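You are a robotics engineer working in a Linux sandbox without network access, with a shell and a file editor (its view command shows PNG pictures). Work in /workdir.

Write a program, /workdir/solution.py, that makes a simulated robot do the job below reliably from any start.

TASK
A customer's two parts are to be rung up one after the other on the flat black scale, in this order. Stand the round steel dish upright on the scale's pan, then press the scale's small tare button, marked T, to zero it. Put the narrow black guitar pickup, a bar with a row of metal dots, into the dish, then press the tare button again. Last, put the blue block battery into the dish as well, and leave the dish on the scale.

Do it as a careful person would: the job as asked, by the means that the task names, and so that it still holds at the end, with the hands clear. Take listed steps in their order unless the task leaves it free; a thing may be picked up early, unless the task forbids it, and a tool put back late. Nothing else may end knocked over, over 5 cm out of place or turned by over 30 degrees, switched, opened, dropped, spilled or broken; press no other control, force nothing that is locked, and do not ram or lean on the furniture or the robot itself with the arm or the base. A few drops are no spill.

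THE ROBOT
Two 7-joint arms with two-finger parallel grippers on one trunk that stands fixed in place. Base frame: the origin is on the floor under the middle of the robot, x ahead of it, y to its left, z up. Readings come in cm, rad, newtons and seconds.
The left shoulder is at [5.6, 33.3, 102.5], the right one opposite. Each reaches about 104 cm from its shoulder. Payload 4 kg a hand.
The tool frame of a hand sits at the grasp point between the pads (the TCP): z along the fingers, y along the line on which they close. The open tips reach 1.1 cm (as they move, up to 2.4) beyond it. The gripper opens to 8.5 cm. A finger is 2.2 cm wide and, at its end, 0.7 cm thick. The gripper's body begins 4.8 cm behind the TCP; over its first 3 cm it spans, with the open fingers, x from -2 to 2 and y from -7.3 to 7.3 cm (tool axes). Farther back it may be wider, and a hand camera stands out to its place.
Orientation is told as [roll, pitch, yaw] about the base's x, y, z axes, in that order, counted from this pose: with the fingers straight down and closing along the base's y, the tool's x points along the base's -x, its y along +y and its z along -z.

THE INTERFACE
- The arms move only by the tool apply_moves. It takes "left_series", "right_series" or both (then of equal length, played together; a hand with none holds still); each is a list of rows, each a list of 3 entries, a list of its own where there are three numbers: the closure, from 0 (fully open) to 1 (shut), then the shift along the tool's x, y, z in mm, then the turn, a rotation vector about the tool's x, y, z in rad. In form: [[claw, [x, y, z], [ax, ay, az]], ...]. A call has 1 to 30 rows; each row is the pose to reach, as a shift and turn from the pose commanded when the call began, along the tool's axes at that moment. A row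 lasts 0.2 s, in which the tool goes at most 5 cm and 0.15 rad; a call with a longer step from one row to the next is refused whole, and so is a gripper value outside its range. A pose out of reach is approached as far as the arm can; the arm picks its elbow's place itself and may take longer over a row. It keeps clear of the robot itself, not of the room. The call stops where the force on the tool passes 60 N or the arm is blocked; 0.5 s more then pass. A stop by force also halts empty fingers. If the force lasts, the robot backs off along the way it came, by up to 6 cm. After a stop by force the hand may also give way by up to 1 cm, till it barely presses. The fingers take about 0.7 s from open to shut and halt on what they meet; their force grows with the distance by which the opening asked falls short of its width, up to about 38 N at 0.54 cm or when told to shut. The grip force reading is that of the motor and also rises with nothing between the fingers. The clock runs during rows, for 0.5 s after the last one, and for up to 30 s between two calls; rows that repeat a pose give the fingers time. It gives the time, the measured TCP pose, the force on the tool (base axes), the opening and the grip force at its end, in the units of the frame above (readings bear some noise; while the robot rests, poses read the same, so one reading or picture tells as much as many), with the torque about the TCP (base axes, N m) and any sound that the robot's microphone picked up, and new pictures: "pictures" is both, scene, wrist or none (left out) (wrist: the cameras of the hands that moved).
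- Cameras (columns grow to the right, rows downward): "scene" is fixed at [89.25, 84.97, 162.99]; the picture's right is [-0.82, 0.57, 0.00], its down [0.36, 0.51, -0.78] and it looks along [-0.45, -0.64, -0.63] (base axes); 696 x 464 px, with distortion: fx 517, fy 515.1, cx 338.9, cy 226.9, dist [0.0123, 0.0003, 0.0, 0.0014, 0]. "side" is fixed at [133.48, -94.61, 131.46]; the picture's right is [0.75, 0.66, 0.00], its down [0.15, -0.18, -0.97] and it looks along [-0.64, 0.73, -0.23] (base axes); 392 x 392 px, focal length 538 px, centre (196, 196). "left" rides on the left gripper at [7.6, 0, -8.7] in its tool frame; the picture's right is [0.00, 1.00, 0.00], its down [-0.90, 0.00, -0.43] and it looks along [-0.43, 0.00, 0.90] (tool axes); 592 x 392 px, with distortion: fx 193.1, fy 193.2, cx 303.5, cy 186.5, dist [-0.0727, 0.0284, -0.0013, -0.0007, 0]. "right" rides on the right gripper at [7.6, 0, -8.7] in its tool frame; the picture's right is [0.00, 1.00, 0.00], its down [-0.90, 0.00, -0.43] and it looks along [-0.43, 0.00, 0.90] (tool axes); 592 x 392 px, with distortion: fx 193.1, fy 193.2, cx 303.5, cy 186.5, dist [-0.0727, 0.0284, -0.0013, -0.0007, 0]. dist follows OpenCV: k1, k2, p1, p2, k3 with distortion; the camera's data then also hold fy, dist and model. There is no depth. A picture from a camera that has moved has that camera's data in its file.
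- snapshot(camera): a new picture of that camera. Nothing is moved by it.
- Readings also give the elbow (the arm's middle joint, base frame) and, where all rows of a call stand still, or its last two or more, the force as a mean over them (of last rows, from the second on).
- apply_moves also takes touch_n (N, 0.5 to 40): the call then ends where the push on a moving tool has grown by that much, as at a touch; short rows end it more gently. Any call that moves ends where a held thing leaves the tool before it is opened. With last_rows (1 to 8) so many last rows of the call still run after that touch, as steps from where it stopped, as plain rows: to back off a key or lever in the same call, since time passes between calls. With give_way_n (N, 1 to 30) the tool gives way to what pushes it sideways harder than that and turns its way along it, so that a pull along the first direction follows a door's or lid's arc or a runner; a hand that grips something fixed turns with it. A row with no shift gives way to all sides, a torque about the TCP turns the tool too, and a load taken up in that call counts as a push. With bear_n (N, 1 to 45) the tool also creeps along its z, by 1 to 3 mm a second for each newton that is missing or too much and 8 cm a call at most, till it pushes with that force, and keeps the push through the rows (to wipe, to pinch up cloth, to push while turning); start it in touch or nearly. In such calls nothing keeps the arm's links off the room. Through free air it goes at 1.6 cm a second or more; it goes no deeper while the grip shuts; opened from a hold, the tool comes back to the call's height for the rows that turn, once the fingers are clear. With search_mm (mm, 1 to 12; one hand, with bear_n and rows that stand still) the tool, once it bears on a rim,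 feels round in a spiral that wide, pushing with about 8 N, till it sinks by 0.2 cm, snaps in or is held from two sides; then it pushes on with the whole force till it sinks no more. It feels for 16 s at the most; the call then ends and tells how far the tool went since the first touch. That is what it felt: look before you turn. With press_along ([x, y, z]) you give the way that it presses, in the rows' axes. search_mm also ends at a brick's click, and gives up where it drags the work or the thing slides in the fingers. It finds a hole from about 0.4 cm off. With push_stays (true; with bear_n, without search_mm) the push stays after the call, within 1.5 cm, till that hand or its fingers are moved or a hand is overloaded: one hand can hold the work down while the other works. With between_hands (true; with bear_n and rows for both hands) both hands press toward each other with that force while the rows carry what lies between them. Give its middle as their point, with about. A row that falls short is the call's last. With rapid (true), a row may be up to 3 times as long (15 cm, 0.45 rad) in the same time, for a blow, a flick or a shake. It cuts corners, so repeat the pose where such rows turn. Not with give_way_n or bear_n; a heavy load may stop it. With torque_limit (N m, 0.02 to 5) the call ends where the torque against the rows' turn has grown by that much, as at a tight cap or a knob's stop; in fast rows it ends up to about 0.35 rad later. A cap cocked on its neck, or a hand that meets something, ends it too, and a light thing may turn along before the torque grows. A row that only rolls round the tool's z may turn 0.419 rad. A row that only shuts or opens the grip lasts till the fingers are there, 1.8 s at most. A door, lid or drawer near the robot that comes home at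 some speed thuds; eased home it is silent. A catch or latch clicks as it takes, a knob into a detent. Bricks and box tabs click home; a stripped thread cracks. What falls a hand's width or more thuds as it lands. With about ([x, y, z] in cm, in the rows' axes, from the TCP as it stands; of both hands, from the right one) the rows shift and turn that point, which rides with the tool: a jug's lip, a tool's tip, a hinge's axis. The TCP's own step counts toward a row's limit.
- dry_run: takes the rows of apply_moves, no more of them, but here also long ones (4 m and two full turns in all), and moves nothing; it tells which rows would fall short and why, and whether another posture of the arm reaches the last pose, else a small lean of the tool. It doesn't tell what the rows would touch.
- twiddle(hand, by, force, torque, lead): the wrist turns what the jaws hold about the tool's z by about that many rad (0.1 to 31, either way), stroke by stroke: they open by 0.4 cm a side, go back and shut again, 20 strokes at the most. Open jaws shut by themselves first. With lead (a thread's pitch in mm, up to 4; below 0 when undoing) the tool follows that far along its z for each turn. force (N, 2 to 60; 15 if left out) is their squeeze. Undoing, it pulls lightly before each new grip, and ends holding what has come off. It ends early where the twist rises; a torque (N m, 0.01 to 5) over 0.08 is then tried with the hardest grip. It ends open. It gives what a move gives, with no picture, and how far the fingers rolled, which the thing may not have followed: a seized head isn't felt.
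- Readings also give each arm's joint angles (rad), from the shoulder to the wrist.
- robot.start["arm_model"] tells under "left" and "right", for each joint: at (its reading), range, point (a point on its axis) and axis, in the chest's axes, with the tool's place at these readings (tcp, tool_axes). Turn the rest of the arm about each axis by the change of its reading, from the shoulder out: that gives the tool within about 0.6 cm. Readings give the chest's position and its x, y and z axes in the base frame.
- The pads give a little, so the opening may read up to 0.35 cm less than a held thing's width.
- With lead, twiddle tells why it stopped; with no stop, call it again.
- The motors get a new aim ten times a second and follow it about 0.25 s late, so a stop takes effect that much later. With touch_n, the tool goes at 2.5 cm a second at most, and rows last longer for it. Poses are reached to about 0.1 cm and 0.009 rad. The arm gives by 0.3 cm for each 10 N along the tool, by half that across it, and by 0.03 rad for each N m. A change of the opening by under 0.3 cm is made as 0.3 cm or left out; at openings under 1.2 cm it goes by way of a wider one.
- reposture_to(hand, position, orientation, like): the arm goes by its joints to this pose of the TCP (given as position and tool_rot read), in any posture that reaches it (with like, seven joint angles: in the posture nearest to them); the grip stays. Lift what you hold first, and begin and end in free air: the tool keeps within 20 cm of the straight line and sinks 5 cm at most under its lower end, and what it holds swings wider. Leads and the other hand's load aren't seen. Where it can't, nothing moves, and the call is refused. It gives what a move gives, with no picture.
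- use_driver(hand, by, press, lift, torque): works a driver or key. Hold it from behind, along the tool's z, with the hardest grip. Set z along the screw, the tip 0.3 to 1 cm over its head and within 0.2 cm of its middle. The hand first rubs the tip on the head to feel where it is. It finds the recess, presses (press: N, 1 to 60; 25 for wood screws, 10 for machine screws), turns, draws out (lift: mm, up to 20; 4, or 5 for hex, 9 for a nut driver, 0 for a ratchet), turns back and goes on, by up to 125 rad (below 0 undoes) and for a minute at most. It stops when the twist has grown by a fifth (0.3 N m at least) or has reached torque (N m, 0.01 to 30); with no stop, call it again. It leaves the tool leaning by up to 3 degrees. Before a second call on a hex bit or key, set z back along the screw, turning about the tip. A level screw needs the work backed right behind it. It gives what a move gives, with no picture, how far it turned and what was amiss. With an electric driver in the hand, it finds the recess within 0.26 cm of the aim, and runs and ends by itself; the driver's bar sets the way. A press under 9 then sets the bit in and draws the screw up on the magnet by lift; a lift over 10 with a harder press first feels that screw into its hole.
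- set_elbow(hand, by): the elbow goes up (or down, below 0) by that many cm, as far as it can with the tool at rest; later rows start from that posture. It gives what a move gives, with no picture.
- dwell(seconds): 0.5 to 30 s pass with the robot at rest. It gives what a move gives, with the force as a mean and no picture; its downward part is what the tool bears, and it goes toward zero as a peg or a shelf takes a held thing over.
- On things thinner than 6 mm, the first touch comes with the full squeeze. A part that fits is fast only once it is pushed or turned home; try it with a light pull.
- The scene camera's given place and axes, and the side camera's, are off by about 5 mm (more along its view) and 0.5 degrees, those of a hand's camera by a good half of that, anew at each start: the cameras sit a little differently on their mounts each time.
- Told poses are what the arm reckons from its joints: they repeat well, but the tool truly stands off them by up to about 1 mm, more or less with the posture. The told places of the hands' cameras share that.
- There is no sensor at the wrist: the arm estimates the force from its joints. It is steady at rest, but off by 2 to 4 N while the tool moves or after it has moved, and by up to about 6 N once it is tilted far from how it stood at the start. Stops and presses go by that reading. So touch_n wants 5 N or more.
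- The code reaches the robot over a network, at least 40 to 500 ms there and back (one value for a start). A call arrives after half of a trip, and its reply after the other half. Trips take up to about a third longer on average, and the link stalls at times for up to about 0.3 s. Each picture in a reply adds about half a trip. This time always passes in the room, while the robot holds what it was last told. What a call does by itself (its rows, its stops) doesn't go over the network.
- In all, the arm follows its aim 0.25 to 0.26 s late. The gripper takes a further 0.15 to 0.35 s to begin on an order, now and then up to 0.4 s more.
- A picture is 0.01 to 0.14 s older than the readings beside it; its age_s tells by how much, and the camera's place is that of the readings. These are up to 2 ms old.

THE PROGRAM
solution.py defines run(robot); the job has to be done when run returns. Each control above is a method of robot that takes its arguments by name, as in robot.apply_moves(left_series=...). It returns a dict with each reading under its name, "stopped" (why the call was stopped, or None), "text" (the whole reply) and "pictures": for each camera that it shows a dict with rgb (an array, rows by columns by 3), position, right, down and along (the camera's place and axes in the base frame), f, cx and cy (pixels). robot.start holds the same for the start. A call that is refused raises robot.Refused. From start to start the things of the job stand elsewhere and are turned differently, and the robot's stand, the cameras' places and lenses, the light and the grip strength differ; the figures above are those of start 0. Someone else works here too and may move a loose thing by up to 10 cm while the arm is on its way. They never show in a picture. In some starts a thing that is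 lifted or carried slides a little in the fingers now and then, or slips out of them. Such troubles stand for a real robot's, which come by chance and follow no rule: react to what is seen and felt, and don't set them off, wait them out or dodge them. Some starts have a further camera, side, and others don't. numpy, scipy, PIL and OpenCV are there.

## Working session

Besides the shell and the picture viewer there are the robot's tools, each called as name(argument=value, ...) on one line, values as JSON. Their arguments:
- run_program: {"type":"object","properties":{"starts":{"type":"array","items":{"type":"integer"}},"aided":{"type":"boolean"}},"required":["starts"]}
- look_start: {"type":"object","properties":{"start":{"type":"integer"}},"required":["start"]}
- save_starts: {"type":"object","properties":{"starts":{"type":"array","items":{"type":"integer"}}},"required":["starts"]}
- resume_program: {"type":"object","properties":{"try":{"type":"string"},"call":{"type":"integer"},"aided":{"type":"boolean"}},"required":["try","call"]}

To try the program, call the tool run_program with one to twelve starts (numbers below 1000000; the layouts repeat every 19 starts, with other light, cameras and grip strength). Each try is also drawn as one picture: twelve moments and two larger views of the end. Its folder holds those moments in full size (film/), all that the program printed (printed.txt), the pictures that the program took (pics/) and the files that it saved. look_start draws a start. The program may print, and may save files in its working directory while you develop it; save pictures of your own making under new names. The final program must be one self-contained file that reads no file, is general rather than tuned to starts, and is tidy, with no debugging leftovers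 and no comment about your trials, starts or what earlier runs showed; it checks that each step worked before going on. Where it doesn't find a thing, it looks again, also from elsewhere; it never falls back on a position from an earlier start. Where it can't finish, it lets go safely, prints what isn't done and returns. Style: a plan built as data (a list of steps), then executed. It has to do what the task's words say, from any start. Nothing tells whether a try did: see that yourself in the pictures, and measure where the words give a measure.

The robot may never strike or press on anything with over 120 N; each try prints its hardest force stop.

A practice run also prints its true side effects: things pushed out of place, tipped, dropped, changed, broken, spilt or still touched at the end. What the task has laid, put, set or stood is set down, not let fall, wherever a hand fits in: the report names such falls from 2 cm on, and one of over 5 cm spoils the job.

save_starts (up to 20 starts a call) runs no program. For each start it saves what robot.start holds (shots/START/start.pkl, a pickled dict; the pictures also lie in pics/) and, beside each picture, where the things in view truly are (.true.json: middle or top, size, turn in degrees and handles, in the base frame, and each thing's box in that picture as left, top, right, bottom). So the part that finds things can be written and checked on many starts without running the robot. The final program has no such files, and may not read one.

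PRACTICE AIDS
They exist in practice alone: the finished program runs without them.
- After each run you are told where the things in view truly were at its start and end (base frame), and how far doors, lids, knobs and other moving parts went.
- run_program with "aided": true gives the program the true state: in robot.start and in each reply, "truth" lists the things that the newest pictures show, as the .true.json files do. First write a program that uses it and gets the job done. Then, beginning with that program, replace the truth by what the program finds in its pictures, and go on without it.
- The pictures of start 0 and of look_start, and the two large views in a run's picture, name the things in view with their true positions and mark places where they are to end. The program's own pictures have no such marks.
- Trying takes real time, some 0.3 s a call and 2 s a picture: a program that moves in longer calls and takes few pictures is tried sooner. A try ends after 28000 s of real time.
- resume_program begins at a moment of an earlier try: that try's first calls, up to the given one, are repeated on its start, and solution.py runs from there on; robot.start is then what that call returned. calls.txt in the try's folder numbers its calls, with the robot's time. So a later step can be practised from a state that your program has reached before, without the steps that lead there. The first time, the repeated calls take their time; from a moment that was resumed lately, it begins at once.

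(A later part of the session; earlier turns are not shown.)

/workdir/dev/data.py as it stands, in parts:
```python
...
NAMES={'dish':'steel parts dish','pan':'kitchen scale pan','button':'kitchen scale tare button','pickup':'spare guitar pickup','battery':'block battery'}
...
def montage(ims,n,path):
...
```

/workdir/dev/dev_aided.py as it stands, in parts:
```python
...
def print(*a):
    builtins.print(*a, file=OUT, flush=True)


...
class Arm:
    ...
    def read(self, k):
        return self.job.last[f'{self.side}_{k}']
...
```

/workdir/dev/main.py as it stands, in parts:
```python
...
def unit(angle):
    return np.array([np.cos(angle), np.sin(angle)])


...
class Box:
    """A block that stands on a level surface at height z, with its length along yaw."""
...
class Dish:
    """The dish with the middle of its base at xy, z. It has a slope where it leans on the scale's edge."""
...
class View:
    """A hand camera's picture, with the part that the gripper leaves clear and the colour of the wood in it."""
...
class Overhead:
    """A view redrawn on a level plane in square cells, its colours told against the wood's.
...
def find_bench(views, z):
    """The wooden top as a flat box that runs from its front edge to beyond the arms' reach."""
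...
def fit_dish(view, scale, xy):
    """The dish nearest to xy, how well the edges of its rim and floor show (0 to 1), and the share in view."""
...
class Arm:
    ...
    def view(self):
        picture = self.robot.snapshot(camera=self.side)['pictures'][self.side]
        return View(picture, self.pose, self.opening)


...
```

run_program(starts=[7,8,9,10,11,12,13,14,15,16,17,18], aided=true)

```text
start 7: the program ran to its end; ended at 154 s after 89 calls; force stops 0; side effects: none; picture: runs/010_start7/film.png
truly, at the start (base frame, cm): steel parts dish middle [57.3, 32.8, 92.2], turned 157.0 degrees; kitchen scale pan top [64.8, -5.0, 91.9], turned -90.0 degrees; kitchen scale tare button middle [54.4, -10.5, 92.0], slid to -0.0 (shut 0.0, open 0.2); spare guitar pickup middle [71.7, -39.6, 90.9], turned -159.0 degrees; block battery middle [61.2, -45.1, 92.5], turned -154.0 degrees; kitchen scale middle [63.0, -5.0, 91.0], turned -90.0 degrees
truly, at the end (base frame, cm): steel parts dish middle [65.2, -4.9, 94.0], turned 130.0 degrees; kitchen scale pan top [64.8, -5.0, 91.9], turned -90.0 degrees; kitchen scale tare button middle [54.4, -10.5, 92.0], slid to -0.0 (shut 0.0, open 0.2); spare guitar pickup middle [64.1, -3.1, 94.1], turned -155.0 degrees; block battery middle [66.4, -7.3, 95.7], turned -154.0 degrees; loose guitar neck middle [77.4, 46.5, 91.2], turned -89.0 degrees; kitchen scale middle [63.0, -5.0, 91.0], turned -90.0 degrees; sanding block middle [83.0, -25.0, 91.6], turned -18.0 degrees; white jig wire middle [84.9, 21.3, 92.0], turned to 12.0 degrees (shut -8.0, open 22.0); potentiometer wiring jig middle [86.5, 25.0, 91.6], turned -81.0 degrees
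truly, parts that move: kitchen scale tare button slides from 0 (shut) to 2 (open) mm: -0 at the start, -0 to 1.5 on the way, -0 at the end; white jig wire turns from -8 (shut) to 22 (open) degrees: 12 at the start, 12 to 12 on the way, 12 at the end
Done: both parts are in the dish on the scale, which was tared before each.

start 8: the program ran to its end; ended at 183 s after 98 calls; force stops 0; side effects: none; picture: runs/010_start8/film.png
truly, at the start (base frame, cm): steel parts dish middle [62.3, 46.8, 92.2], turned -27.0 degrees; kitchen scale pan top [69.8, 5.0, 91.9], turned -90.0 degrees; kitchen scale tare button middle [59.4, -0.5, 92.0], slid to -0.0 (shut 0.0, open 0.2); spare guitar pickup middle [56.8, -10.5, 90.9], turned -128.0 degrees; block battery middle [68.7, -23.4, 92.5], turned -122.0 degrees; kitchen scale middle [68.0, 5.0, 91.0], turned -90.0 degrees
truly, at the end (base frame, cm): steel parts dish middle [70.0, 4.9, 94.0], turned -62.0 degrees; kitchen scale pan top [69.8, 5.0, 91.9], turned -90.0 degrees; kitchen scale tare button middle [59.4, -0.5, 92.0], slid to -0.0 (shut 0.0, open 0.2); spare guitar pickup middle [68.6, 6.6, 94.1], turned -149.0 degrees; block battery middle [71.2, 2.8, 95.7], turned -149.0 degrees; kitchen scale middle [68.0, 5.0, 91.0], turned -90.0 degrees
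truly, parts that move: kitchen scale tare button slides from 0 (shut) to 2 (open) mm: -0 at the start, -0 to 1.5 on the way, -0 at the end; white jig wire turns from -8 (shut) to 22 (open) degrees: 12 at the start, 12 to 12 on the way, 12 at the end
Done: both parts are in the dish on the scale, which was tared before each.

start 9: the program ran to its end; ended at 148 s after 87 calls; force stops 0; side effects: none; picture: runs/010_start9/film.png
truly, at the start (base frame, cm): steel parts dish middle [61.4, 40.0, 92.2], turned 27.0 degrees; kitchen scale pan top [69.8, 0.0, 91.9], turned -90.0 degrees; kitchen scale tare button middle [59.4, -5.5, 92.0], slid to -0.0 (shut 0.0, open 0.2); spare guitar pickup middle [57.3, -25.5, 90.9], turned -4.0 degrees; block battery middle [71.8, -13.7, 92.5], turned 134.0 degrees; kitchen scale middle [68.0, 0.0, 91.0], turned -90.0 degrees
truly, at the end (base frame, cm): steel parts dish middle [69.7, -0.1, 94.0], turned -9.0 degrees; kitchen scale pan top [69.8, 0.0, 91.9], turned -90.0 degrees; kitchen scale tare button middle [59.4, -5.5, 92.0], slid to -0.0 (shut 0.0, open 0.2); spare guitar pickup middle [68.8, 2.1, 94.1], turned 27.0 degrees; block battery middle [70.8, -2.3, 95.7], turned -153.0 degrees; loose guitar neck middle [82.4, 51.5, 91.2], turned -89.0 degrees
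truly, parts that move: kitchen scale tare button slides from 0 (shut) to 2 (open) mm: -0 at the start, -0 to 1.5 on the way, -0 at the end; white jig wire turns from -8 (shut) to 22 (open) degrees: 12 at the start, 12 to 12 on the way, 12 at the end
Done: both parts are in the dish on the scale, which was tared before each.

start 10: the program ran to its end; ended at 162 s after 88 calls; force stops 0; side effects: none; picture: runs/010_start10/film.png
truly, at the start (base frame, cm): steel parts dish middle [70.2, 45.8, 92.2], turned 31.0 degrees; kitchen scale pan top [74.8, 0.0, 91.9], turned -90.0 degrees; kitchen scale tare button middle [64.4, -5.5, 92.0], slid to -0.0 (shut 0.0, open 0.2); spare guitar pickup middle [79.8, -27.5, 90.9], turned 141.0 degrees; block battery middle [66.9, -30.5, 92.5], turned -55.0 degrees; kitchen scale middle [73.0, 0.0, 91.0], turned -90.0 degrees
truly, at the end (base frame, cm): steel parts dish middle [74.9, 0.1, 94.0], turned -7.0 degrees; kitchen scale pan top [74.8, 0.0, 91.9], turned -90.0 degrees; kitchen scale tare button middle [64.4, -5.5, 92.0], slid to -0.0 (shut 0.0, open 0.2); spare guitar pickup middle [73.7, 1.7, 94.1], turned -154.0 degrees; block battery middle [76.1, -2.4, 95.7], turned 26.0 degrees
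truly, parts that move: kitchen scale tare button slides from 0 (shut) to 2 (open) mm: -0 at the start, -0 to 1.5 on the way, -0 at the end; white jig wire turns from -8 (shut) to 22 (open) degrees: 12 at the start, 12 to 12 on the way, 12 at the end
Done: both parts are in the dish on the scale, which was tared before each.

start 11: the program ran to its end; ended at 183 s after 86 calls; force stops 0; side effects: none; picture: runs/010_start11/film.png
truly, at the start (base frame, cm): steel parts dish middle [68.3, 35.4, 92.2], turned -140.0 degrees; kitchen scale pan top [74.8, 0.0, 91.9], turned -90.0 degrees; kitchen scale tare button middle [64.4, -5.5, 92.0], slid to -0.0 (shut 0.0, open 0.2); spare guitar pickup middle [64.4, -31.2, 90.9], turned 20.0 degrees; block battery middle [82.7, -41.0, 92.5], turned -9.0 degrees; kitchen scale middle [73.0, 0.0, 91.0], turned -90.0 degrees
truly, at the end (base frame, cm): steel parts dish middle [74.6, 0.0, 94.0], turned -168.0 degrees; kitchen scale pan top [74.8, 0.0, 91.9], turned -90.0 degrees; kitchen scale tare button middle [64.4, -5.5, 92.0], slid to -0.0 (shut 0.0, open 0.2); spare guitar pickup middle [73.4, 2.2, 94.1], turned 26.0 degrees; block battery middle [75.9, -1.9, 95.7], turned 26.0 degrees
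truly, parts that move: kitchen scale tare button slides from 0 (shut) to 2 (open) mm: -0 at the start, -0 to 1.5 on the way, -0 at the end; white jig wire turns from -8 (shut) to 22 (open) degrees: 12 at the start, 12 to 12 on the way, 12 at the end
Done: both parts are in the dish on the scale, which was tared before each.

start 12: the program ran to its end; ended at 45 s after 30 calls; force stops 0; side effects: none; picture: runs/010_start12/film.png
truly, at the start (base frame, cm): steel parts dish middle [64.9, 24.4, 92.2], turned 9.0 degrees; kitchen scale pan top [69.8, -5.0, 91.9], turned -90.0 degrees; kitchen scale tare button middle [59.4, -10.5, 92.0], slid to -0.0 (shut 0.0, open 0.2); spare guitar pickup middle [59.5, -44.2, 90.9], turned -84.0 degrees; block battery middle [62.7, -37.3, 92.5], turned 177.0 degrees
truly, at the end (base frame, cm): steel parts dish middle [64.9, 24.4, 92.2], turned 9.0 degrees; kitchen scale pan top [69.8, -5.0, 91.9], turned -90.0 degrees; kitchen scale tare button middle [59.4, -10.5, 92.0], slid to -0.0 (shut 0.0, open 0.2); spare guitar pickup middle [59.5, -44.2, 90.9], turned -84.0 degrees; block battery middle [62.7, -37.3, 92.5], turned 177.0 degrees; kitchen scale middle [68.0, -5.0, 91.0], turned -90.0 degrees; loose guitar neck middle [82.4, 46.5, 91.2], turned -89.0 degrees
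truly, parts that move: kitchen scale tare button slides from 0 (shut) to 2 (open) mm: -0 at the start, -0 to -0 on the way, -0 at the end; white jig wire turns from -8 (shut) to 22 (open) degrees: 12 at the start, 12 to 12 on the way, 12 at the end
Stopped: the dish is nowhere to be seen.
Not done: look over the bench.
Not done: stand the dish on the scale's pan.
Not done: tare the scale with the empty dish.
Not done: put the pickup into the dish.
Not done: tare the scale with the pickup in the dish.
Not done: put the battery into the dish.
Not done: check that the dish stands on the scale with both parts.

start 13: the program ran to its end; ended at 166 s after 99 calls; force stops 0; side effects: none; picture: runs/010_start13/film.png
truly, at the start (base frame, cm): steel parts dish middle [64.3, 44.9, 92.2], turned 5.0 degrees; kitchen scale pan top [69.8, 5.0, 91.9], turned -90.0 degrees; kitchen scale tare button middle [59.4, -0.5, 92.0], slid to -0.0 (shut 0.0, open 0.2); spare guitar pickup middle [75.8, -22.2, 90.9], turned -135.0 degrees; block battery middle [76.0, -8.2, 92.5], turned -139.0 degrees; kitchen scale middle [68.0, 5.0, 91.0], turned -90.0 degrees
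truly, at the end (base frame, cm): steel parts dish middle [70.3, 5.1, 94.0], turned -29.0 degrees; kitchen scale pan top [69.8, 5.0, 91.9], turned -90.0 degrees; kitchen scale tare button middle [59.4, -0.5, 92.0], slid to -0.0 (shut 0.0, open 0.2); spare guitar pickup middle [69.0, 7.0, 94.1], turned -149.0 degrees; block battery middle [71.9, 3.1, 95.7], turned -149.0 degrees; kitchen scale middle [68.0, 5.0, 91.0], turned -90.0 degrees
truly, parts that move: kitchen scale tare button slides from 0 (shut) to 2 (open) mm: -0 at the start, -0 to 1.5 on the way, -0 at the end; white jig wire turns from -8 (shut) to 22 (open) degrees: 12 at the start, 12 to 12 on the way, 12 at the end; red pliers handle turns from 0 (shut) to 32 (open) degrees: -0 at the start, -0 to -0 on the way, -0 at the end
Done: both parts are in the dish on the scale, which was tared before each.

start 14: the program ran to its end; ended at 171 s after 87 calls; force stops 0; side effects: none; picture: runs/010_start14/film.png
truly, at the start (base frame, cm): steel parts dish middle [62.0, 41.1, 92.2], turned 158.0 degrees; kitchen scale pan top [69.8, 0.0, 91.9], turned -90.0 degrees; kitchen scale tare button middle [59.4, -5.5, 92.0], slid to -0.0 (shut 0.0, open 0.2); spare guitar pickup middle [73.2, -14.5, 90.9], turned -68.0 degrees; block battery middle [57.5, -41.0, 92.5], turned -149.0 degrees; kitchen scale middle [68.0, 0.0, 91.0], turned -90.0 degrees
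truly, at the end (base frame, cm): steel parts dish middle [69.9, 0.1, 94.0], turned 121.0 degrees; kitchen scale pan top [69.8, 0.0, 91.9], turned -90.0 degrees; kitchen scale tare button middle [59.4, -5.5, 92.0], slid to -0.0 (shut 0.0, open 0.2); spare guitar pickup middle [68.8, 1.7, 94.1], turned 27.0 degrees; block battery middle [71.0, -2.1, 95.7], turned -153.0 degrees; loose guitar neck middle [82.4, 51.5, 91.2], turned -89.0 degrees
truly, parts that move: kitchen scale tare button slides from 0 (shut) to 2 (open) mm: -0 at the start, -0 to 1.5 on the way, -0 at the end; white jig wire turns from -8 (shut) to 22 (open) degrees: 12 at the start, 12 to 12 on the way, 12 at the end
Done: both parts are in the dish on the scale, which was tared before each.

start 15: the program ran to its end; ended at 155 s after 90 calls; force stops 0; side effects: none; picture: runs/010_start15/film.png
truly, at the start (base frame, cm): steel parts dish middle [63.9, 42.2, 92.2], turned 51.0 degrees; kitchen scale pan top [69.8, 0.0, 91.9], turned -90.0 degrees; kitchen scale tare button middle [59.4, -5.5, 92.0], slid to -0.0 (shut 0.0, open 0.2); spare guitar pickup middle [58.5, -33.5, 90.9], turned 8.0 degrees; block battery middle [65.8, -41.6, 92.5], turned -124.0 degrees; kitchen scale middle [68.0, 0.0, 91.0], turned -90.0 degrees
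truly, at the end (base frame, cm): steel parts dish middle [69.9, 0.1, 94.0], turned 12.0 degrees; kitchen scale pan top [69.8, 0.0, 91.9], turned -90.0 degrees; kitchen scale tare button middle [59.4, -5.5, 92.0], slid to -0.0 (shut 0.0, open 0.2); spare guitar pickup middle [68.8, 1.7, 94.1], turned 27.0 degrees; block battery middle [71.4, -2.4, 95.7], turned -153.0 degrees; loose guitar neck middle [82.4, 51.5, 91.2], turned -89.0 degrees
truly, parts that move: kitchen scale tare button slides from 0 (shut) to 2 (open) mm: -0 at the start, -0 to 1.5 on the way, -0 at the end; white jig wire turns from -8 (shut) to 22 (open) degrees: 12 at the start, 12 to 12 on the way, 12 at the end
Done: both parts are in the dish on the scale, which was tared before each.

start 16: the program ran to its end; ended at 189 s after 97 calls; force stops 0; side effects: none; picture: runs/010_start16/film.png
truly, at the start (base frame, cm): steel parts dish middle [63.0, 28.6, 92.2], turned 94.0 degrees; kitchen scale pan top [69.8, 0.0, 91.9], turned -90.0 degrees; kitchen scale tare button middle [59.4, -5.5, 92.0], slid to -0.0 (shut 0.0, open 0.2); spare guitar pickup middle [72.6, -38.3, 90.9], turned -84.0 degrees; block battery middle [63.4, -47.1, 92.5], turned 134.0 degrees; kitchen scale middle [68.0, 0.0, 91.0], turned -90.0 degrees
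truly, at the end (base frame, cm): steel parts dish middle [69.6, -0.1, 94.0], turned 70.0 degrees; kitchen scale pan top [69.8, 0.0, 91.9], turned -90.0 degrees; kitchen scale tare button middle [59.4, -5.5, 92.0], slid to -0.0 (shut 0.0, open 0.2); spare guitar pickup middle [68.1, 1.8, 94.1], turned 28.0 degrees; block battery middle [70.9, -2.1, 95.7], turned -152.0 degrees; loose guitar neck middle [82.4, 51.5, 91.2], turned -89.0 degrees
truly, parts that move: kitchen scale tare button slides from 0 (shut) to 2 (open) mm: -0 at the start, -0 to 1.5 on the way, -0 at the end; white jig wire turns from -8 (shut) to 22 (open) degrees: 12 at the start, 12 to 12 on the way, 12 at the end
Done: both parts are in the dish on the scale, which was tared before each.

start 17: the program ran to its end; ended at 185 s after 97 calls; force stops 0; side effects: none; picture: runs/010_start17/film.png
truly, at the start (base frame, cm): steel parts dish middle [54.8, 13.3, 92.2], turned -2.0 degrees; kitchen scale pan top [64.8, -5.0, 91.9], turned -90.0 degrees; kitchen scale tare button middle [54.4, -10.5, 92.0], slid to -0.0 (shut 0.0, open 0.2); spare guitar pickup middle [62.8, -47.6, 90.9], turned -18.0 degrees; block battery middle [51.5, -39.0, 92.5], turned 20.0 degrees; kitchen scale middle [63.0, -5.0, 91.0], turned -90.0 degrees
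truly, at the end (base frame, cm): steel parts dish middle [64.7, -5.6, 94.0], turned -17.0 degrees; kitchen scale pan top [64.8, -5.0, 91.9], turned -90.0 degrees; kitchen scale tare button middle [54.4, -10.5, 92.0], slid to -0.0 (shut 0.0, open 0.2); spare guitar pickup middle [63.8, -3.9, 94.1], turned 25.0 degrees; block battery middle [66.1, -8.1, 95.7], turned 25.0 degrees; loose guitar neck middle [77.4, 46.5, 91.2], turned -89.0 degrees; kitchen scale middle [63.0, -5.0, 91.0], turned -90.0 degrees; sanding block middle [83.0, -25.0, 91.6], turned -18.0 degrees; white jig wire middle [84.9, 21.3, 92.0], turned to 12.0 degrees (shut -8.0, open 22.0); potentiometer wiring jig middle [86.5, 25.0, 91.6], turned -81.0 degrees
truly, parts that move: kitchen scale tare button slides from 0 (shut) to 2 (open) mm: -0 at the start, -0 to 1.5 on the way, -0 at the end; white jig wire turns from -8 (shut) to 22 (open) degrees: 12 at the start, 12 to 12 on the way, 12 at the end; red pliers handle turns from 0 (shut) to 32 (open) degrees: -0 at the start, -0 to -0 on the way, -0 at the end
Done: both parts are in the dish on the scale, which was tared before each.

start 18: the program ran to its end; ended at 170 s after 86 calls; force stops 0; side effects: none; picture: runs/010_start18/film.png
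truly, at the start (base frame, cm): steel parts dish middle [63.0, 52.2, 92.2], turned -27.0 degrees; kitchen scale pan top [69.8, 5.0, 91.9], turned -90.0 degrees; kitchen scale tare button middle [59.4, -0.5, 92.0], slid to -0.0 (shut 0.0, open 0.2); spare guitar pickup middle [67.0, -20.2, 90.9], turned 88.0 degrees; block battery middle [55.5, -22.5, 92.5], turned 15.0 degrees; kitchen scale middle [68.0, 5.0, 91.0], turned -90.0 degrees
truly, at the end (base frame, cm): steel parts dish middle [70.0, 5.5, 94.0], turned -66.0 degrees; kitchen scale pan top [69.8, 5.0, 91.9], turned -90.0 degrees; kitchen scale tare button middle [59.4, -0.5, 92.0], slid to -0.0 (shut 0.0, open 0.2); spare guitar pickup middle [68.6, 7.4, 94.1], turned 31.0 degrees; block battery middle [71.6, 3.7, 95.7], turned 31.0 degrees; kitchen scale middle [68.0, 5.0, 91.0], turned -90.0 degrees
truly, parts that move: kitchen scale tare button slides from 0 (shut) to 2 (open) mm: -0 at the start, -0 to 1.5 on the way, -0 at the end; white jig wire turns from -8 (shut) to 22 (open) degrees: 12 at the start, 12 to 12 on the way, 12 at the end; red pliers handle turns from 0 (shut) to 32 (open) degrees: -0 at the start, -0 to -0 on the way, -0 at the end
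Done: both parts are in the dish on the scale, which was tared before each.
```

```bash
cd /workdir && python dev/brief.py '010*'; cut -c1-200 runs/010_start12/dbg.txt | head -50; ls runs/010_start12/pics | head -20; cat dev/data.py
```

```text
010_start7 | surve@0 | stand@14 f0.12 pick f1.29 | tare@52 f1.08 click t3.00 | put_i@72 f0.05 pick f1.26 | tare@102 f1.00 click t3.00 | put_i@117 f0.08 pick f1.23 | check@149 t4.20
010_start8 | surve@0 | stand@14 GONE PICK-NO f0.09 pick f1.97 | tare@78 f1.08 click t2.90 | put_i@101 no-scal(15) f0.08 pick f1.28 | tare@130 f1.00 click t2.90 | put_i@148 f0.07 pick f1.57 | check@177 t4.15
010_start9 | surve@0 | stand@13 f0.07 pick f1.17 | tare@51 f1.09 click t2.95 | put_i@72 f0.10 pick f1.25 | tare@99 f1.01 click t3.00 | put_i@115 f0.12 pick f1.25 | check@142 t4.15
010_start10 | surve@0 | stand@14 f0.08 pick f1.28 | tare@56 f1.09 click t3.00 | put_i@78 f0.09 pick f1.72 | tare@110 f1.01 click t3.00 | put_i@127 f0.07 pick f1.26 | check@156 t4.20
010_start11 | surve@0 | stand@15 f0.01 pick f1.14 | tare@62 f1.15 click t3.00 | put_i@86 f0.04 pick f1.38 | tare@121 f0.98 click t3.00 | put_i@141 f0.07 pick f1.28 | check@176 t4.20
010_start12 | surve@0 no-dish(0) no-dish(1) no-dish(2) no-dish(3) no-dish(4) no-dish(5) no-dish(6) no-dish(7) no-dish(8) no-dish(9)
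010_start13 | surve@0 | stand@13 f0.11 pick f1.36 | tare@52 f1.06 click t3.05 | put_i@74 f0.10 pick STOP[: the held thing left the tool; the commanded] DROP f0.14 pick f1.52 | tare@118 f1.01 click t3.00 | put_i@134 no-scal(22) f0.10 pick f1.18 | check@160 t4.25
010_start14 | surve@0 | stand@14 f0.11 pick f1.30 | tare@58 f1.04 click t2.95 | put_i@81 f0.06 pick f1.27 | tare@112 f1.02 click t2.95 | put_i@130 f0.03 pick f1.51 | check@165 t5.15
010_start15 | surve@0 | stand@13 f0.03 pick f1.56 | tare@51 f1.09 click t3.00 | put_i@72 f0.11 pick f1.75 | tare@102 f0.97 click t3.00 | put_i@119 f0.05 pick f1.29 | check@149 t4.20
010_start16 | surve@0 | stand@14 f0.11 pick f1.14 | tare@55 f1.08 click t3.00 | put_i@78 no-batt(11) f0.07 pick STOP[): the held thing left the tool; the commande] DROP f0.07 pick f1.31 | tare@130 f1.00 click t2.95 | put_i@148 f0.08 pick f1.28 | check@182 t4.20
010_start17 | surve@0 | stand@14 no-scal(3) GONE PICK-NO no-scal(6) f0.06 pick f1.19 | tare@74 f1.08 click t3.00 | put_i@96 f0.06 pick f1.33 | tare@130 f1.02 click t2.95 | put_i@147 f0.09 pick f1.24 | check@179 t4.15
010_start18 | surve@0 | stand@14 f0.05 pick f1.27 | tare@59 f1.07 click t3.00 | put_i@82 f0.05 pick f1.22 | tare@114 f0.99 click t3.00 | put_i@132 f0.05 pick f1.26 | check@163 t4.20
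STEP survey () {} clock 0.0
view0 left [ 50.96  33.08 116.94   0.     0.45   0.  ] 8.52 [('ts dish', [64.9, 24.4, 92.2], 9.0, 0), ('ale pan', [69.8, -5.0, 91.9], -90.0, None), (' pickup', [59.5, -44.2, 90.9], -84.0, 0), ('batter
view1 right [ 51.   -32.93 117.05   0.     0.45  -0.  ] 8.52 [('ts dish', [64.9, 24.4, 92.2], 9.0, 0), ('ale pan', [69.8, -5.0, 91.9], -90.0, None), (' pickup', [59.5, -44.2, 90.9], -84.0, 0), ('batte
  find (view0, scale) -> Box([68.12 -5.19] y0 z90.00 (22.0, 17.0, 1.8))
  find (view0, dish) -> None
  find (view1, dish) -> None
view2 left [ 51.01  32.88 117.03   0.     0.44  -0.  ] 8.52 [('ts dish', [64.9, 24.4, 92.2], 9.0, 0), ('ale pan', [69.8, -5.0, 91.9], -90.0, None), (' pickup', [59.5, -44.2, 90.9], -84.0, 0), ('batter
  find (view2, dish) -> None
view3 right [ 50.94 -33.01 116.97   0.     0.45  -0.  ] 8.52 [('ts dish', [64.9, 24.4, 92.2], 9.0, 0), ('ale pan', [69.8, -5.0, 91.9], -90.0, None), (' pickup', [59.5, -44.2, 90.9], -84.0, 0), ('batte
  find (view3, dish) -> None
view4 left [ 65.01  32.99 116.96   0.     0.45  -0.  ] 8.52 [('ts dish', [64.9, 24.4, 92.2], 9.0, 0), ('ale pan', [69.8, -5.0, 91.9], -90.0, None), (' pickup', [59.5, -44.2, 90.9], -84.0, 0), ('batter
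  find (view4, dish) -> None
view5 right [ 65.04 -32.99 116.95  -0.     0.45  -0.  ] 8.52 [('ts dish', [64.9, 24.4, 92.2], 9.0, 0), ('ale pan', [69.8, -5.0, 91.9], -90.0, None), (' pickup', [59.5, -44.2, 90.9], -84.0, 0), ('batte
  find (view5, dish) -> None
view6 left [ 54.93  14.96 112.97  -0.     0.44   0.  ] 8.52 [('ts dish', [64.9, 24.4, 92.2], 9.0, 0), ('ale pan', [69.8, -5.0, 91.9], -90.0, None), (' pickup', [59.5, -44.2, 90.9], -84.0, 0), ('batter
  find (view6, dish) -> None
view7 right [ 54.99 -14.88 112.97   0.     0.44   0.  ] 8.52 [('ts dish', [64.9, 24.4, 92.2], 9.0, 0), ('ale pan', [69.8, -5.0, 91.9], -90.0, None), (' pickup', [59.5, -44.2, 90.9], -84.0, 0), ('batte
  find (view7, dish) -> None
view8 left [ 46.95  45.03 112.94   0.     0.45   0.  ] 8.52 [('ts dish', [64.9, 24.4, 92.2], 9.0, 0), ('ale pan', [69.8, -5.0, 91.9], -90.0, None), (' pickup', [59.5, -44.2, 90.9], -84.0, 0), ('batter
  find (view8, dish) -> None
view9 right [ 46.98 -44.96 112.99  -0.     0.45  -0.  ] 8.52 [('ts dish', [64.9, 24.4, 92.2], 9.0, 0), ('ale pan', [69.8, -5.0, 91.9], -90.0, None), (' pickup', [59.5, -44.2, 90.9], -84.0, 0), ('batte
  find (view9, dish) -> None
000_left.json
000_left.png
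000_right.json
000_right.png
000_scene.json
000_scene.png
000_side.json
000_side.png
007_left.json
007_left.png
008_right.json
008_right.png
010_left.json
010_left.png
013_right.json
013_right.png
017_left.json
017_left.png
021_right.json
021_right.png
import pickle, glob, numpy as np
NAMES={'dish':'steel parts dish','pan':'kitchen scale pan','button':'kitchen scale tare button','pickup':'spare guitar pickup','battery':'block battery'}
def runs(pat=('runs/005_*','runs/006_*','runs/007_*')):
    return [r for p in pat for r in sorted(glob.glob('/workdir/'+p), key=lambda s:(s.split('/')[-1][:3],int(s.split('start')[-1])))]
def load(r):
    known={}
    for i,(tag,cam,pic,truth,last) in enumerate(pickle.load(open(r+'/log.pkl','rb'))):
        now={t['name']:t for t in truth or []}
        known.update(now)
        yield i,tag,cam,pic,{k:known.get(n) for k,n in NAMES.items()},last,{k:(n in now) for k,n in NAMES.items()}
from scipy.spatial.transform import Rotation as Rot
def mkview(P, cam, pic, last):
    R=Rot.from_euler('xyz',last[cam+'_tool_rot']).as_matrix()@np.diag([-1.,1,-1])
    return P.View(pic,np.array(last[cam+'_position']),R,last[cam+'_grip_width'])
def montage(ims,n,path):
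    import cv2
    h=max(a.shape[0] for a in ims); w=max(a.shape[1] for a in ims)
    out=[]
    for a in ims:
        if a.ndim==2: a=np.dstack([a]*3)
        b=np.zeros((h,w,3),np.uint8); b[:a.shape[0],:a.shape[1]]=np.clip(a,0,255); out.append(b)
    while len(out)%n: out.append(np.zeros_like(out[0]))
    cv2.imwrite('/workdir/view/'+path,np.vstack([np.hstack(out[k:k+n]) for k in range(0,len(out),n)])[...,::-1])
def true_scale(P,T):
    pan=np.array(T['pan']['top']); yaw=np.radians(T['pan']['yaw']+90)
    return P.Box(pan[:2]-1.8*P.unit(yaw),yaw,90.1,P.SCALE_SIZE)
def true_dish(P,T):
    return P.Dish(np.array(T['dish']['centre'][:2]),T['dish']['foot_top_z'][0],np.zeros(2))
```

```bash
cd /workdir && cat > dev/nd.py <<'EOF'
"""Loader for new-format logs."""
import pickle, glob, sys, numpy as np, cv2
sys.path.insert(0,'/workdir/dev')
import main as M
from data import montage, NAMES
np.set_printoptions(precision=2, suppress=True, linewidth=200)
def runs(*pats):
    return [r for p in pats for r in sorted(glob.glob('/workdir/runs/'+p), key=lambda s:(s.split('/')[-1][:3],int(s.split('start')[-1])))]
def load(r):
    known={}; out=[]
    for side,pic,pose,op,truth in pickle.load(open(r+'/log.pkl','rb')):
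        known.update({t['name']:t for t in truth or []})
        v=M.View(pic,pose,op); v.T={k:known.get(n) for k,n in NAMES.items()}; v.side=side; v.pose=pose; v.opening=op; v.index=len(out); v.pic=pic
        out.append(v)
    return out
def tscale(T):
    pan=np.array(T['pan']['top']); yaw=np.radians(T['pan']['yaw']+90)
    return M.Box(pan[:2]-1.8*M.unit(yaw),yaw,90.1,M.SCALE_SIZE)
def tdish(T):
    return M.Dish(np.array(T['dish']['centre'][:2]),T['dish']['foot_top_z'][0],np.zeros(2))
EOF
python - <<'EOF'
import sys; sys.path.insert(0,'dev')
from nd import *
V=load(runs('010_start12')[0])
b=M.find_bench(V[:2],90.0); print(b)
print(M.fit_dish(V[0],tscale(V[0].T),np.array([64.9,24.4])))
montage([V[0].rgb,V[1].rgb],2,'a.png')
for r in runs('008*','009*','010*'):
    V=load(r); b=M.find_bench(V[:2],90.0); s=tscale(V[0].T)
    print(r[-10:], b.xy-s.xy, np.degrees(b.yaw).round(1), np.round(b.size[1],1), V[0].wood_warmth,V[1].wood_warmth)
EOF
```

```text
Box(xy=array([ 74.19, -21.66]), yaw=np.float64(0.008726646259971648), z=90.0, size=(42.0, np.float64(77.67157974744076), 0))
(Dish(xy=array([65.03, 24.21]), z=90.1, slope=array([0., 0.])), np.float64(0.6379894889184914), 1.0)
008_start1 [ 6.5  13.75] 0.0 138.5 0.5340824723243713 0.574541449546814
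009_start0 [ 6.5 12. ] 0.0 135.0 0.5805589556694031 0.6271892189979553
009_start2 [ 6.5  13.25] 0.0 138.5 0.6099165678024292 0.6623755693435669
009_start3 [ 5.93 13.03] 0.5 139.1 0.5355182886123657 0.5476396083831787
009_start4 [ 5.89 13.03] 0.5 138.0 0.5926059484481812 0.5360852479934692
009_start5 [ 6.08 13.6 ] -0.5 139.6 0.5185626149177551 0.5940563082695007
009_start6 [ 6.   13.25] 0.0 138.5 0.49200552701950073 0.5805589556694031
010_start7 [ 6.07 12.91] -0.5 138.2 0.4462871253490448 0.49043571949005127
010_start8 [ 6.5 12. ] 0.0 135.0 0.6407791972160339 0.6799019575119019
010_start9 [ 6.5  13.25] 0.0 137.5 0.6365283131599426 0.5963796377182007
10_start10 [ 6.12 13.16] -0.5 138.7 0.6228779554367065 0.6149464249610901
10_start11 [ 5.89 13.04] 0.5 137.1 0.5314449071884155 0.6527746915817261
10_start12 [  6.19 -16.66] 0.5 77.7 0.4766926169395447 0.574363648891449
10_start13 [ 6.36 11.85] 0.5 135.7 0.6118015646934509 0.5596157908439636
10_start14 [ 6.5 13.5] 0.0 138.0 0.6262528896331787 0.6354389190673828
10_start15 [ 6. 13.] 0.0 138.0 0.6931471824645996 0.5663954615592957
10_start16 [ 6.  13.5] 0.0 138.0 0.6303462982177734 0.6151856780052185
10_start17 [ 6.5  12.75] 0.0 137.5 0.5687901377677917 0.6102595329284668
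10_start18 [ 6.5 12. ] 0.0 135.0 0.5260931253433228 0.5523746013641357
```

View /workdir/view/a.png

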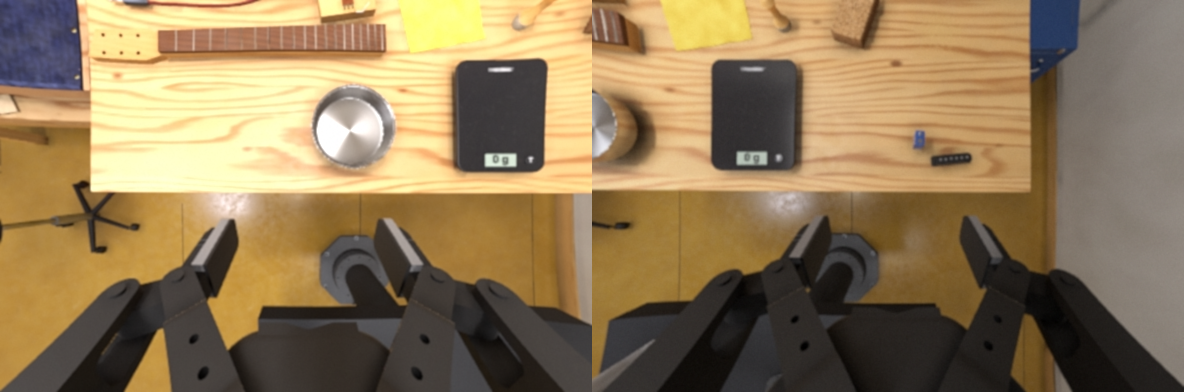

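```bash
cd /workdir && python - <<'EOF'
import sys; sys.path.insert(0,'dev')
from nd import *
ims=[]
for r in runs('010_start12','010_start7','010_start15'):
  V=load(r)
  for v in V[:2]:
    a=M.Overhead(v,(70,0),np.array([35,85]),90,0.5)
    wood=(np.abs(a.cool)<0.2)&(a.light>0.7)
    for im in (a.rgb*a.seen[...,None], np.clip(128+a.cool*400,0,255)*a.seen, (wood*200+50)*a.seen):
        ims.append(np.rot90(np.asarray(im,np.float32))[:, ::-1])
montage(ims,3,'a.png')
EOF
```

```text
(no output)
```

View /workdir/view/a.png

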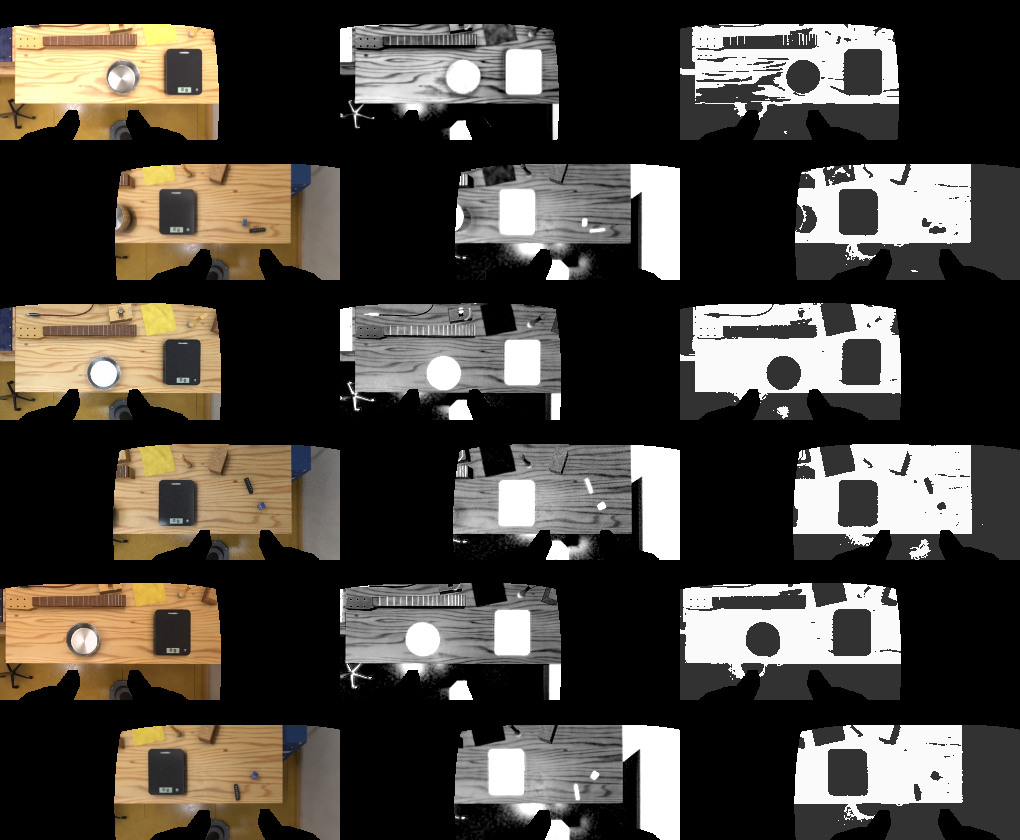

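```bash
cd /workdir && for s in 13 16; do echo == $s; awk '/STEP put_in_dish.*pickup/,/STEP tare/' runs/010_start$s/dbg.txt | grep -v fit_dish | grep -v 'fit_part' | sed -e "s/('ts dish[^)]*), //; s/('ale pan[^)]*), //" | cut -c1-210 | head -32; done
```

```text
== 13
STEP put_in_dish () {'name': 'pickup', 'aside': 2.1} clock 74.3
view11 right [ 70.27 -23.28 103.08   0.15   0.45   0.  ] 8.51 [(' pickup', [75.8, -22.2, 90.9], -135.0, 0), ('battery', [76.0, -8.2, 92.5], -139.0, 0)]
  find (view11, pickup) -> Box([ 76.01 -22.22] y45 z90.06 (8.2, 2.0, 1.6))
  part_grasp (right, pickup) -> (Grasp([0.33 0.  ] d2.87 t0.30 o5.0), 0.78, (8.20, 2.00, 1.60), 9.71)
    right 1 [ 70.25 -23.24 103.09   0.15   0.45   0.  ] w 5.04 F [-1.9, 0.8, -2.5]   
view12 right [ 75.84 -22.45  98.21   0.78   0.3    0.  ] 5.04 [(' pickup', [75.8, -22.2, 90.9], -135.0, 0), ('battery', [76.0, -8.2, 92.5], -139.0, 0)]
  still_there (right, pickup) -> True
    right 1 [ 75.89 -22.07  97.62   0.79   0.3    0.  ] w 5.04 F [-0.2, 0.5, -0.4]   
  feel_to (right) -> 0.10
view13 right [ 75.98 -22.22  92.88   0.78   0.3   -0.  ] 5.04 [(' pickup', [75.8, -22.2, 90.9], -135.0, 0), ('battery', [76.0, -8.2, 92.5], -139.0, 0)]
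  still_there (right, pickup) -> True
    right 1 [ 75.97 -22.18  92.92   0.78   0.3   -0.  ] w 1.81 F [-1.7, 0.7, -1.0]   
  pick (right, pickup) -> True
  spot_in_dish (right, pickup) -> ([69.55  6.93], 0.53)
    right 18 [ 73.45 -11.51  98.31   0.69   0.3    0.  ] w 0.0 F [-3.0, 1.7, -0.4] STOP stopped in row 8 (right hand): the held thing left the tool; the commanded  
  carry (right, pickup) -> False
    right 1 [ 67.99 -13.12 103.08   0.31   0.45   0.  ] w 8.51 F [0.0, 0.9, -1.7]   
view14 right [ 67.99 -13.12 103.08   0.31   0.45   0.  ] 8.51 [(' pickup', [74.1, -15.8, 90.9], -137.0, 0), ('battery', [76.0, -8.2, 92.5], -139.0, 0)]
  find (view14, dish) -> Dish([70.45  5.45] z91.86 [0. 0.])
  find (view14, scale) -> Box([68.28  5.15] y-1 z90.06 (22.0, 17.0, 1.8))
  find (view14, dish) -> Dish([70.45  5.45] z91.86 [0. 0.])
  find (view14, pickup) -> Box([ 74.4  -15.73] y43 z90.06 (8.2, 2.0, 1.6))
  find (view14, battery) -> Box([76.36 -8.08] y40 z90.06 (2.6, 1.8, 4.6))
view15 right [ 68.59 -17.25 103.05   0.25   0.44  -0.01] 8.51 [(' pickup', [74.1, -15.8, 90.9], -137.0, 0), ('battery', [76.0, -8.2, 92.5], -139.0, 0)]
  find (view15, pickup) -> Box([ 74.36 -15.78] y43 z90.06 (8.2, 2.0, 1.6))
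  find (view15, battery) -> Box([76.35 -7.92] y47 z90.06 (2.6, 1.8, 4.6))
  part_grasp (right, pickup) -> (Grasp([0.33 0.  ] d2.87 t0.30 o5.0), 0.74, (8.20, 2.00, 1.60), 4.20)
    right 1 [ 68.58 -17.26 103.05   0.25   0.44  -0.01] w 5.04 F [-1.2, 1.8, -2.6]   
view16 right [ 74.09 -16.01  98.18   0.74   0.3    0.  ] 5.04 [(' pickup', [74.1, -15.8, 90.9], -137.0, 0), ('battery', [76.0, -8.2, 92.5], -139.0, 0)]
  still_there (right, pickup) -> True
    right 1 [ 74.29 -15.85  97.72   0.74   0.3   -0.  ] w 5.04 F [-0.9, -1.6, 1.0]   
  feel_to (right) -> 0.14
== 16
STEP put_in_dish () {'name': 'pickup', 'aside': 2.1} clock 78.4
view11 right [ 66.13 -37.22 103.09  -0.06   0.44   0.  ] 8.53 [(' pickup', [72.6, -38.3, 90.9], -84.0, 0), ('battery', [63.4, -47.1, 92.5], 134.0, 0)]
  find (view11, pickup) -> Box([ 72.25 -38.02] y96 z90.08 (8.2, 2.0, 1.6))
  find (view11, battery) -> None
  part_grasp (right, pickup) -> (Grasp([0.22 0.  ] d2.82 t0.20 o5.0), -1.46, (8.20, 2.00, 1.60), 6.95)
    right 1 [ 66.12 -37.22 103.08  -0.06   0.44   0.  ] w 5.04 F [0.4, 1.4, -0.7]   
view12 right [ 72.26 -37.76  98.17  -1.47   0.2    0.01] 5.04 [(' pickup', [72.6, -38.3, 90.9], -84.0, 0), ('battery', [63.4, -47.1, 92.5], 134.0, 0)]
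  still_there (right, pickup) -> True
    right 1 [ 72.6  -38.38  97.68  -1.46   0.2   -0.  ] w 5.04 F [1.6, -0.9, -1.3]   
  feel_to (right) -> 0.07
view13 right [ 72.58 -38.3   92.84  -1.47   0.2   -0.  ] 5.04 [(' pickup', [72.6, -38.3, 90.9], -84.0, 0), ('battery', [63.4, -47.1, 92.5], 134.0, 0)]
  still_there (right, pickup) -> True
    right 1 [ 72.59 -38.29  92.92  -1.46   0.2   -0.  ] w 1.81 F [-0.4, -0.5, 0.2]   
  pick (right, pickup) -> True
  spot_in_dish (right, pickup) -> ([68.29  1.82], 0.48)
    right 22 [ 69.74 -13.92 100.3   -0.28   0.2   -0.  ] w 0.0 F [1.0, 0.1, -0.5] STOP stopped in row 17 (right hand): the held thing left the tool; the commanded 
  carry (right, pickup) -> False
    right 1 [ 64.19 -15.74 103.12   0.29   0.45   0.  ] w 8.53 F [1.3, 0.7, 1.6]   
view14 right [ 64.19 -15.74 103.12   0.29   0.45   0.  ] 8.53 [(' pickup', [69.9, -15.5, 90.9], -20.0, 0), ('battery', [63.4, -47.1, 92.5], 134.0, 0)]
  find (view14, dish) -> Dish([69.26  0.02] z91.88 [0. 0.])
  find (view14, scale) -> Box([67.53  0.09] y0 z90.08 (22.0, 17.0, 1.8))
  find (view14, dish) -> Dish([69.26  0.02] z91.88 [0. 0.])
  find (view14, pickup) -> Box([ 69.43 -15.23] y160 z90.08 (8.2, 2.0, 1.6))
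  part_grasp (right, pickup) -> (Grasp([0.22 0.  ] d2.82 t0.20 o5.6), -0.09, (8.20, 2.00, 1.60), 1.22)
    right 1 [ 64.19 -15.74 103.12   0.29   0.45   0.  ] w 5.65 F [1.3, 0.7, 1.7]   
view15 right [ 69.19 -15.21  98.05  -0.09   0.2    0.  ] 5.61 [(' pickup', [69.9, -15.5, 90.9], -20.0, 0), ('battery', [63.4, -47.1, 92.5], 134.0, 0)]
  still_there (right, pickup) -> True
    right 1 [ 69.81 -15.27  97.68  -0.09   0.2   -0.  ] w 5.65 F [-1.4, 0.8, 0.1]   
  feel_to (right) -> 0.07
view16 right [ 69.84 -15.23  92.86  -0.09   0.21   0.  ] 5.61 [(' pickup', [69.9, -15.5, 90.9], -20.0, 0), ('battery', [63.4, -47.1, 92.5], 134.0, 0)]
  still_there (right, pickup) -> True
    right 1 [ 69.83 -15.24  92.95  -0.09   0.21   0.  ] w 1.81 F [0.7, -1.6, 0.7]   
```

```bash
cd /workdir && grep -n -B3 'battery) -> None' runs/009_start4/dbg.txt runs/010_start16/dbg.txt | cut -c1-250; python - <<'EOF'
import sys; sys.path.insert(0,'dev')
from nd import *
a=load(runs('009_start4')[0]); b=load(runs('010_start16')[0]); c=load(runs('010_start14')[0]); d=load(runs('010_start13')[0])
montage([a[1].rgb,b[11].rgb,c[-1].rgb,d[14].rgb],2,'a.png')
EOF
```

```text
runs/009_start4/dbg.txt-8-  fit_part (view1, pickup) -> (Box([ 63.26 -31.6 ] y17 z90.00 (8.2, 2.0, 1.6)), 0.85)
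runs/009_start4/dbg.txt-9-  find (view1, pickup) -> Box([ 63.26 -31.6 ] y17 z90.00 (8.2, 2.0, 1.6))
runs/009_start4/dbg.txt-10-  fit_part (view1, battery) -> (Box([ 56.91 -20.12] y90 z90.00 (2.6, 1.8, 4.6)), 0.49)
runs/009_start4/dbg.txt:11:  find (view1, battery) -> None
--
runs/009_start4/dbg.txt-206-    right 3 [70.72 -2.06 96.8   0.48  0.25  0.  ] w 1.77 F [1.2, -0.6, -0.9] STOP stopped in row 2 (right hand): the force on the tool changed by as much as  
runs/009_start4/dbg.txt-207-  feel_to (right) -> 1.17
runs/009_start4/dbg.txt-208-    right 1 [70.72 -2.08 96.8   0.48  0.25  0.  ] w 2.91 F [1.3, -0.8, -1.3]   
runs/009_start4/dbg.txt:209:  set_down (right, battery) -> None
--
runs/010_start16/dbg.txt-91-view11 right [ 66.13 -37.22 103.09  -0.06   0.44   0.  ] 8.53 [('ts dish', [69.6, -0.1, 94.0], 70.0, 0), ('ale pan', [69.8, 0.0, 91.9], -90.0, None), (' pickup', [72.6, -38.3, 90.9], -84.0, 0), ('battery', [63.4, -47.1, 92
runs/010_start16/dbg.txt-92-  fit_part (view11, pickup) -> (Box([ 72.25 -38.02] y96 z90.08 (8.2, 2.0, 1.6)), 0.84)
runs/010_start16/dbg.txt-93-  find (view11, pickup) -> Box([ 72.25 -38.02] y96 z90.08 (8.2, 2.0, 1.6))
runs/010_start16/dbg.txt:94:  find (view11, battery) -> None
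--
runs/010_start16/dbg.txt-211-    right 22 [70.25 -2.48 96.91  0.48  0.25  0.  ] w 1.76 F [0.0, -1.2, 1.0] STOP stopped in row 22 (right hand): the force on the tool changed by as much as 
runs/010_start16/dbg.txt-212-  feel_to (right) -> 1.28
runs/010_start16/dbg.txt-213-    right 1 [70.24 -2.47 96.9   0.48  0.25  0.  ] w 2.92 F [0.0, -1.3, 0.5]   
runs/010_start16/dbg.txt:214:  set_down (right, battery) -> None
```

View /workdir/view/a.png

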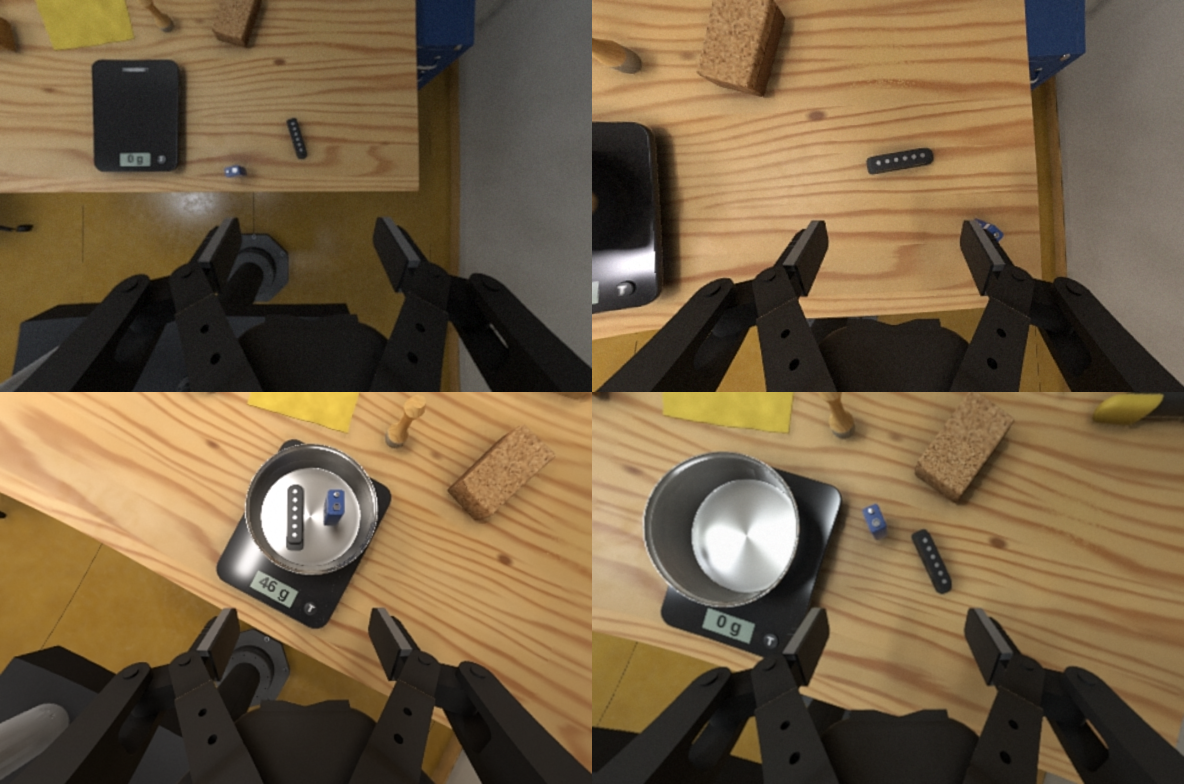

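```bash
cd /workdir && cat > dev/e_cal.py <<'EOF'
import sys; sys.path.insert(0,'dev')
from nd import *
import re
rows=[]
for r in runs(*sys.argv[1:]):
    V=load(r); txt=open(r+'/dbg.txt').read()
    err={'left':[], 'right':[]}
    for m in re.finditer(r'find \(view(\d+), scale\) -> Box\(\[\s*(\S+)\s+(\S+?)\s*\]',txt):
        v=V[int(m[1])]
        if abs(v.pose[2]-106)<0.3:
            e=np.r_[np.array([float(m[2]),float(m[3])])-tscale(v.T).xy,0]
            err[v.side].append(v.axes[:2]@e)
    print(r[-11:], {k:(np.mean(e,0) if e else None) for k,e in err.items()})
    rows+=[np.mean(e,0) for e in err.values() if e]
rows=np.array(rows); print(rows.mean(0), rows.std(0), np.abs(rows).max(0))
EOF
python dev/e_cal.py '008*' '009*' '010*'
```

```text
/008_start1 {'left': array([-0.03, -0.47]), 'right': array([-0.35, -0.86])}
/009_start0 {'left': array([-0.29, -0.15]), 'right': array([-0.61,  0.06])}
/009_start2 {'left': array([-0.05,  0.04]), 'right': array([-0.29, -0.21])}
/009_start3 {'left': array([-0.4, -0.1]), 'right': array([ 0.03, -0.74])}
/009_start4 {'left': array([-0.15,  0.21]), 'right': array([-0.06, -0.26])}
/009_start5 {'left': array([-0.11, -0.24]), 'right': array([-0.07, -0.15])}
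/009_start6 {'left': array([-0.16,  0.1 ]), 'right': array([-0.14,  0.23])}
/010_start7 {'left': array([-0.09, -0.37]), 'right': array([-0.16, -0.11])}
/010_start8 {'left': array([-0.19,  0.03]), 'right': array([-0.15, -0.66])}
/010_start9 {'left': array([-0.04, -0.03]), 'right': array([-0.47, -0.38])}
010_start10 {'left': array([-0.28, -0.17]), 'right': array([-0.07,  0.08])}
010_start11 {'left': array([0.23, 0.03]), 'right': array([-0.38, -0.48])}
010_start12 {'left': None, 'right': None}
010_start13 {'left': array([-0.62, -0.32]), 'right': array([-0.04, -0.39])}
010_start14 {'left': array([-0.32, -0.09]), 'right': array([-0.24, -0.35])}
010_start15 {'left': array([-0.15,  0.07]), 'right': array([-0.01, -0.15])}
010_start16 {'left': array([-0.04,  0.03]), 'right': array([-0.36,  0.17])}
010_start17 {'left': array([ 0.21, -0.11]), 'right': array([ 0.2 , -0.12])}
010_start18 {'left': array([-0.33, -0.17]), 'right': array([-0.41, -0.46])}
[-0.18 -0.18] [0.2  0.26] [0.62 0.86]
```

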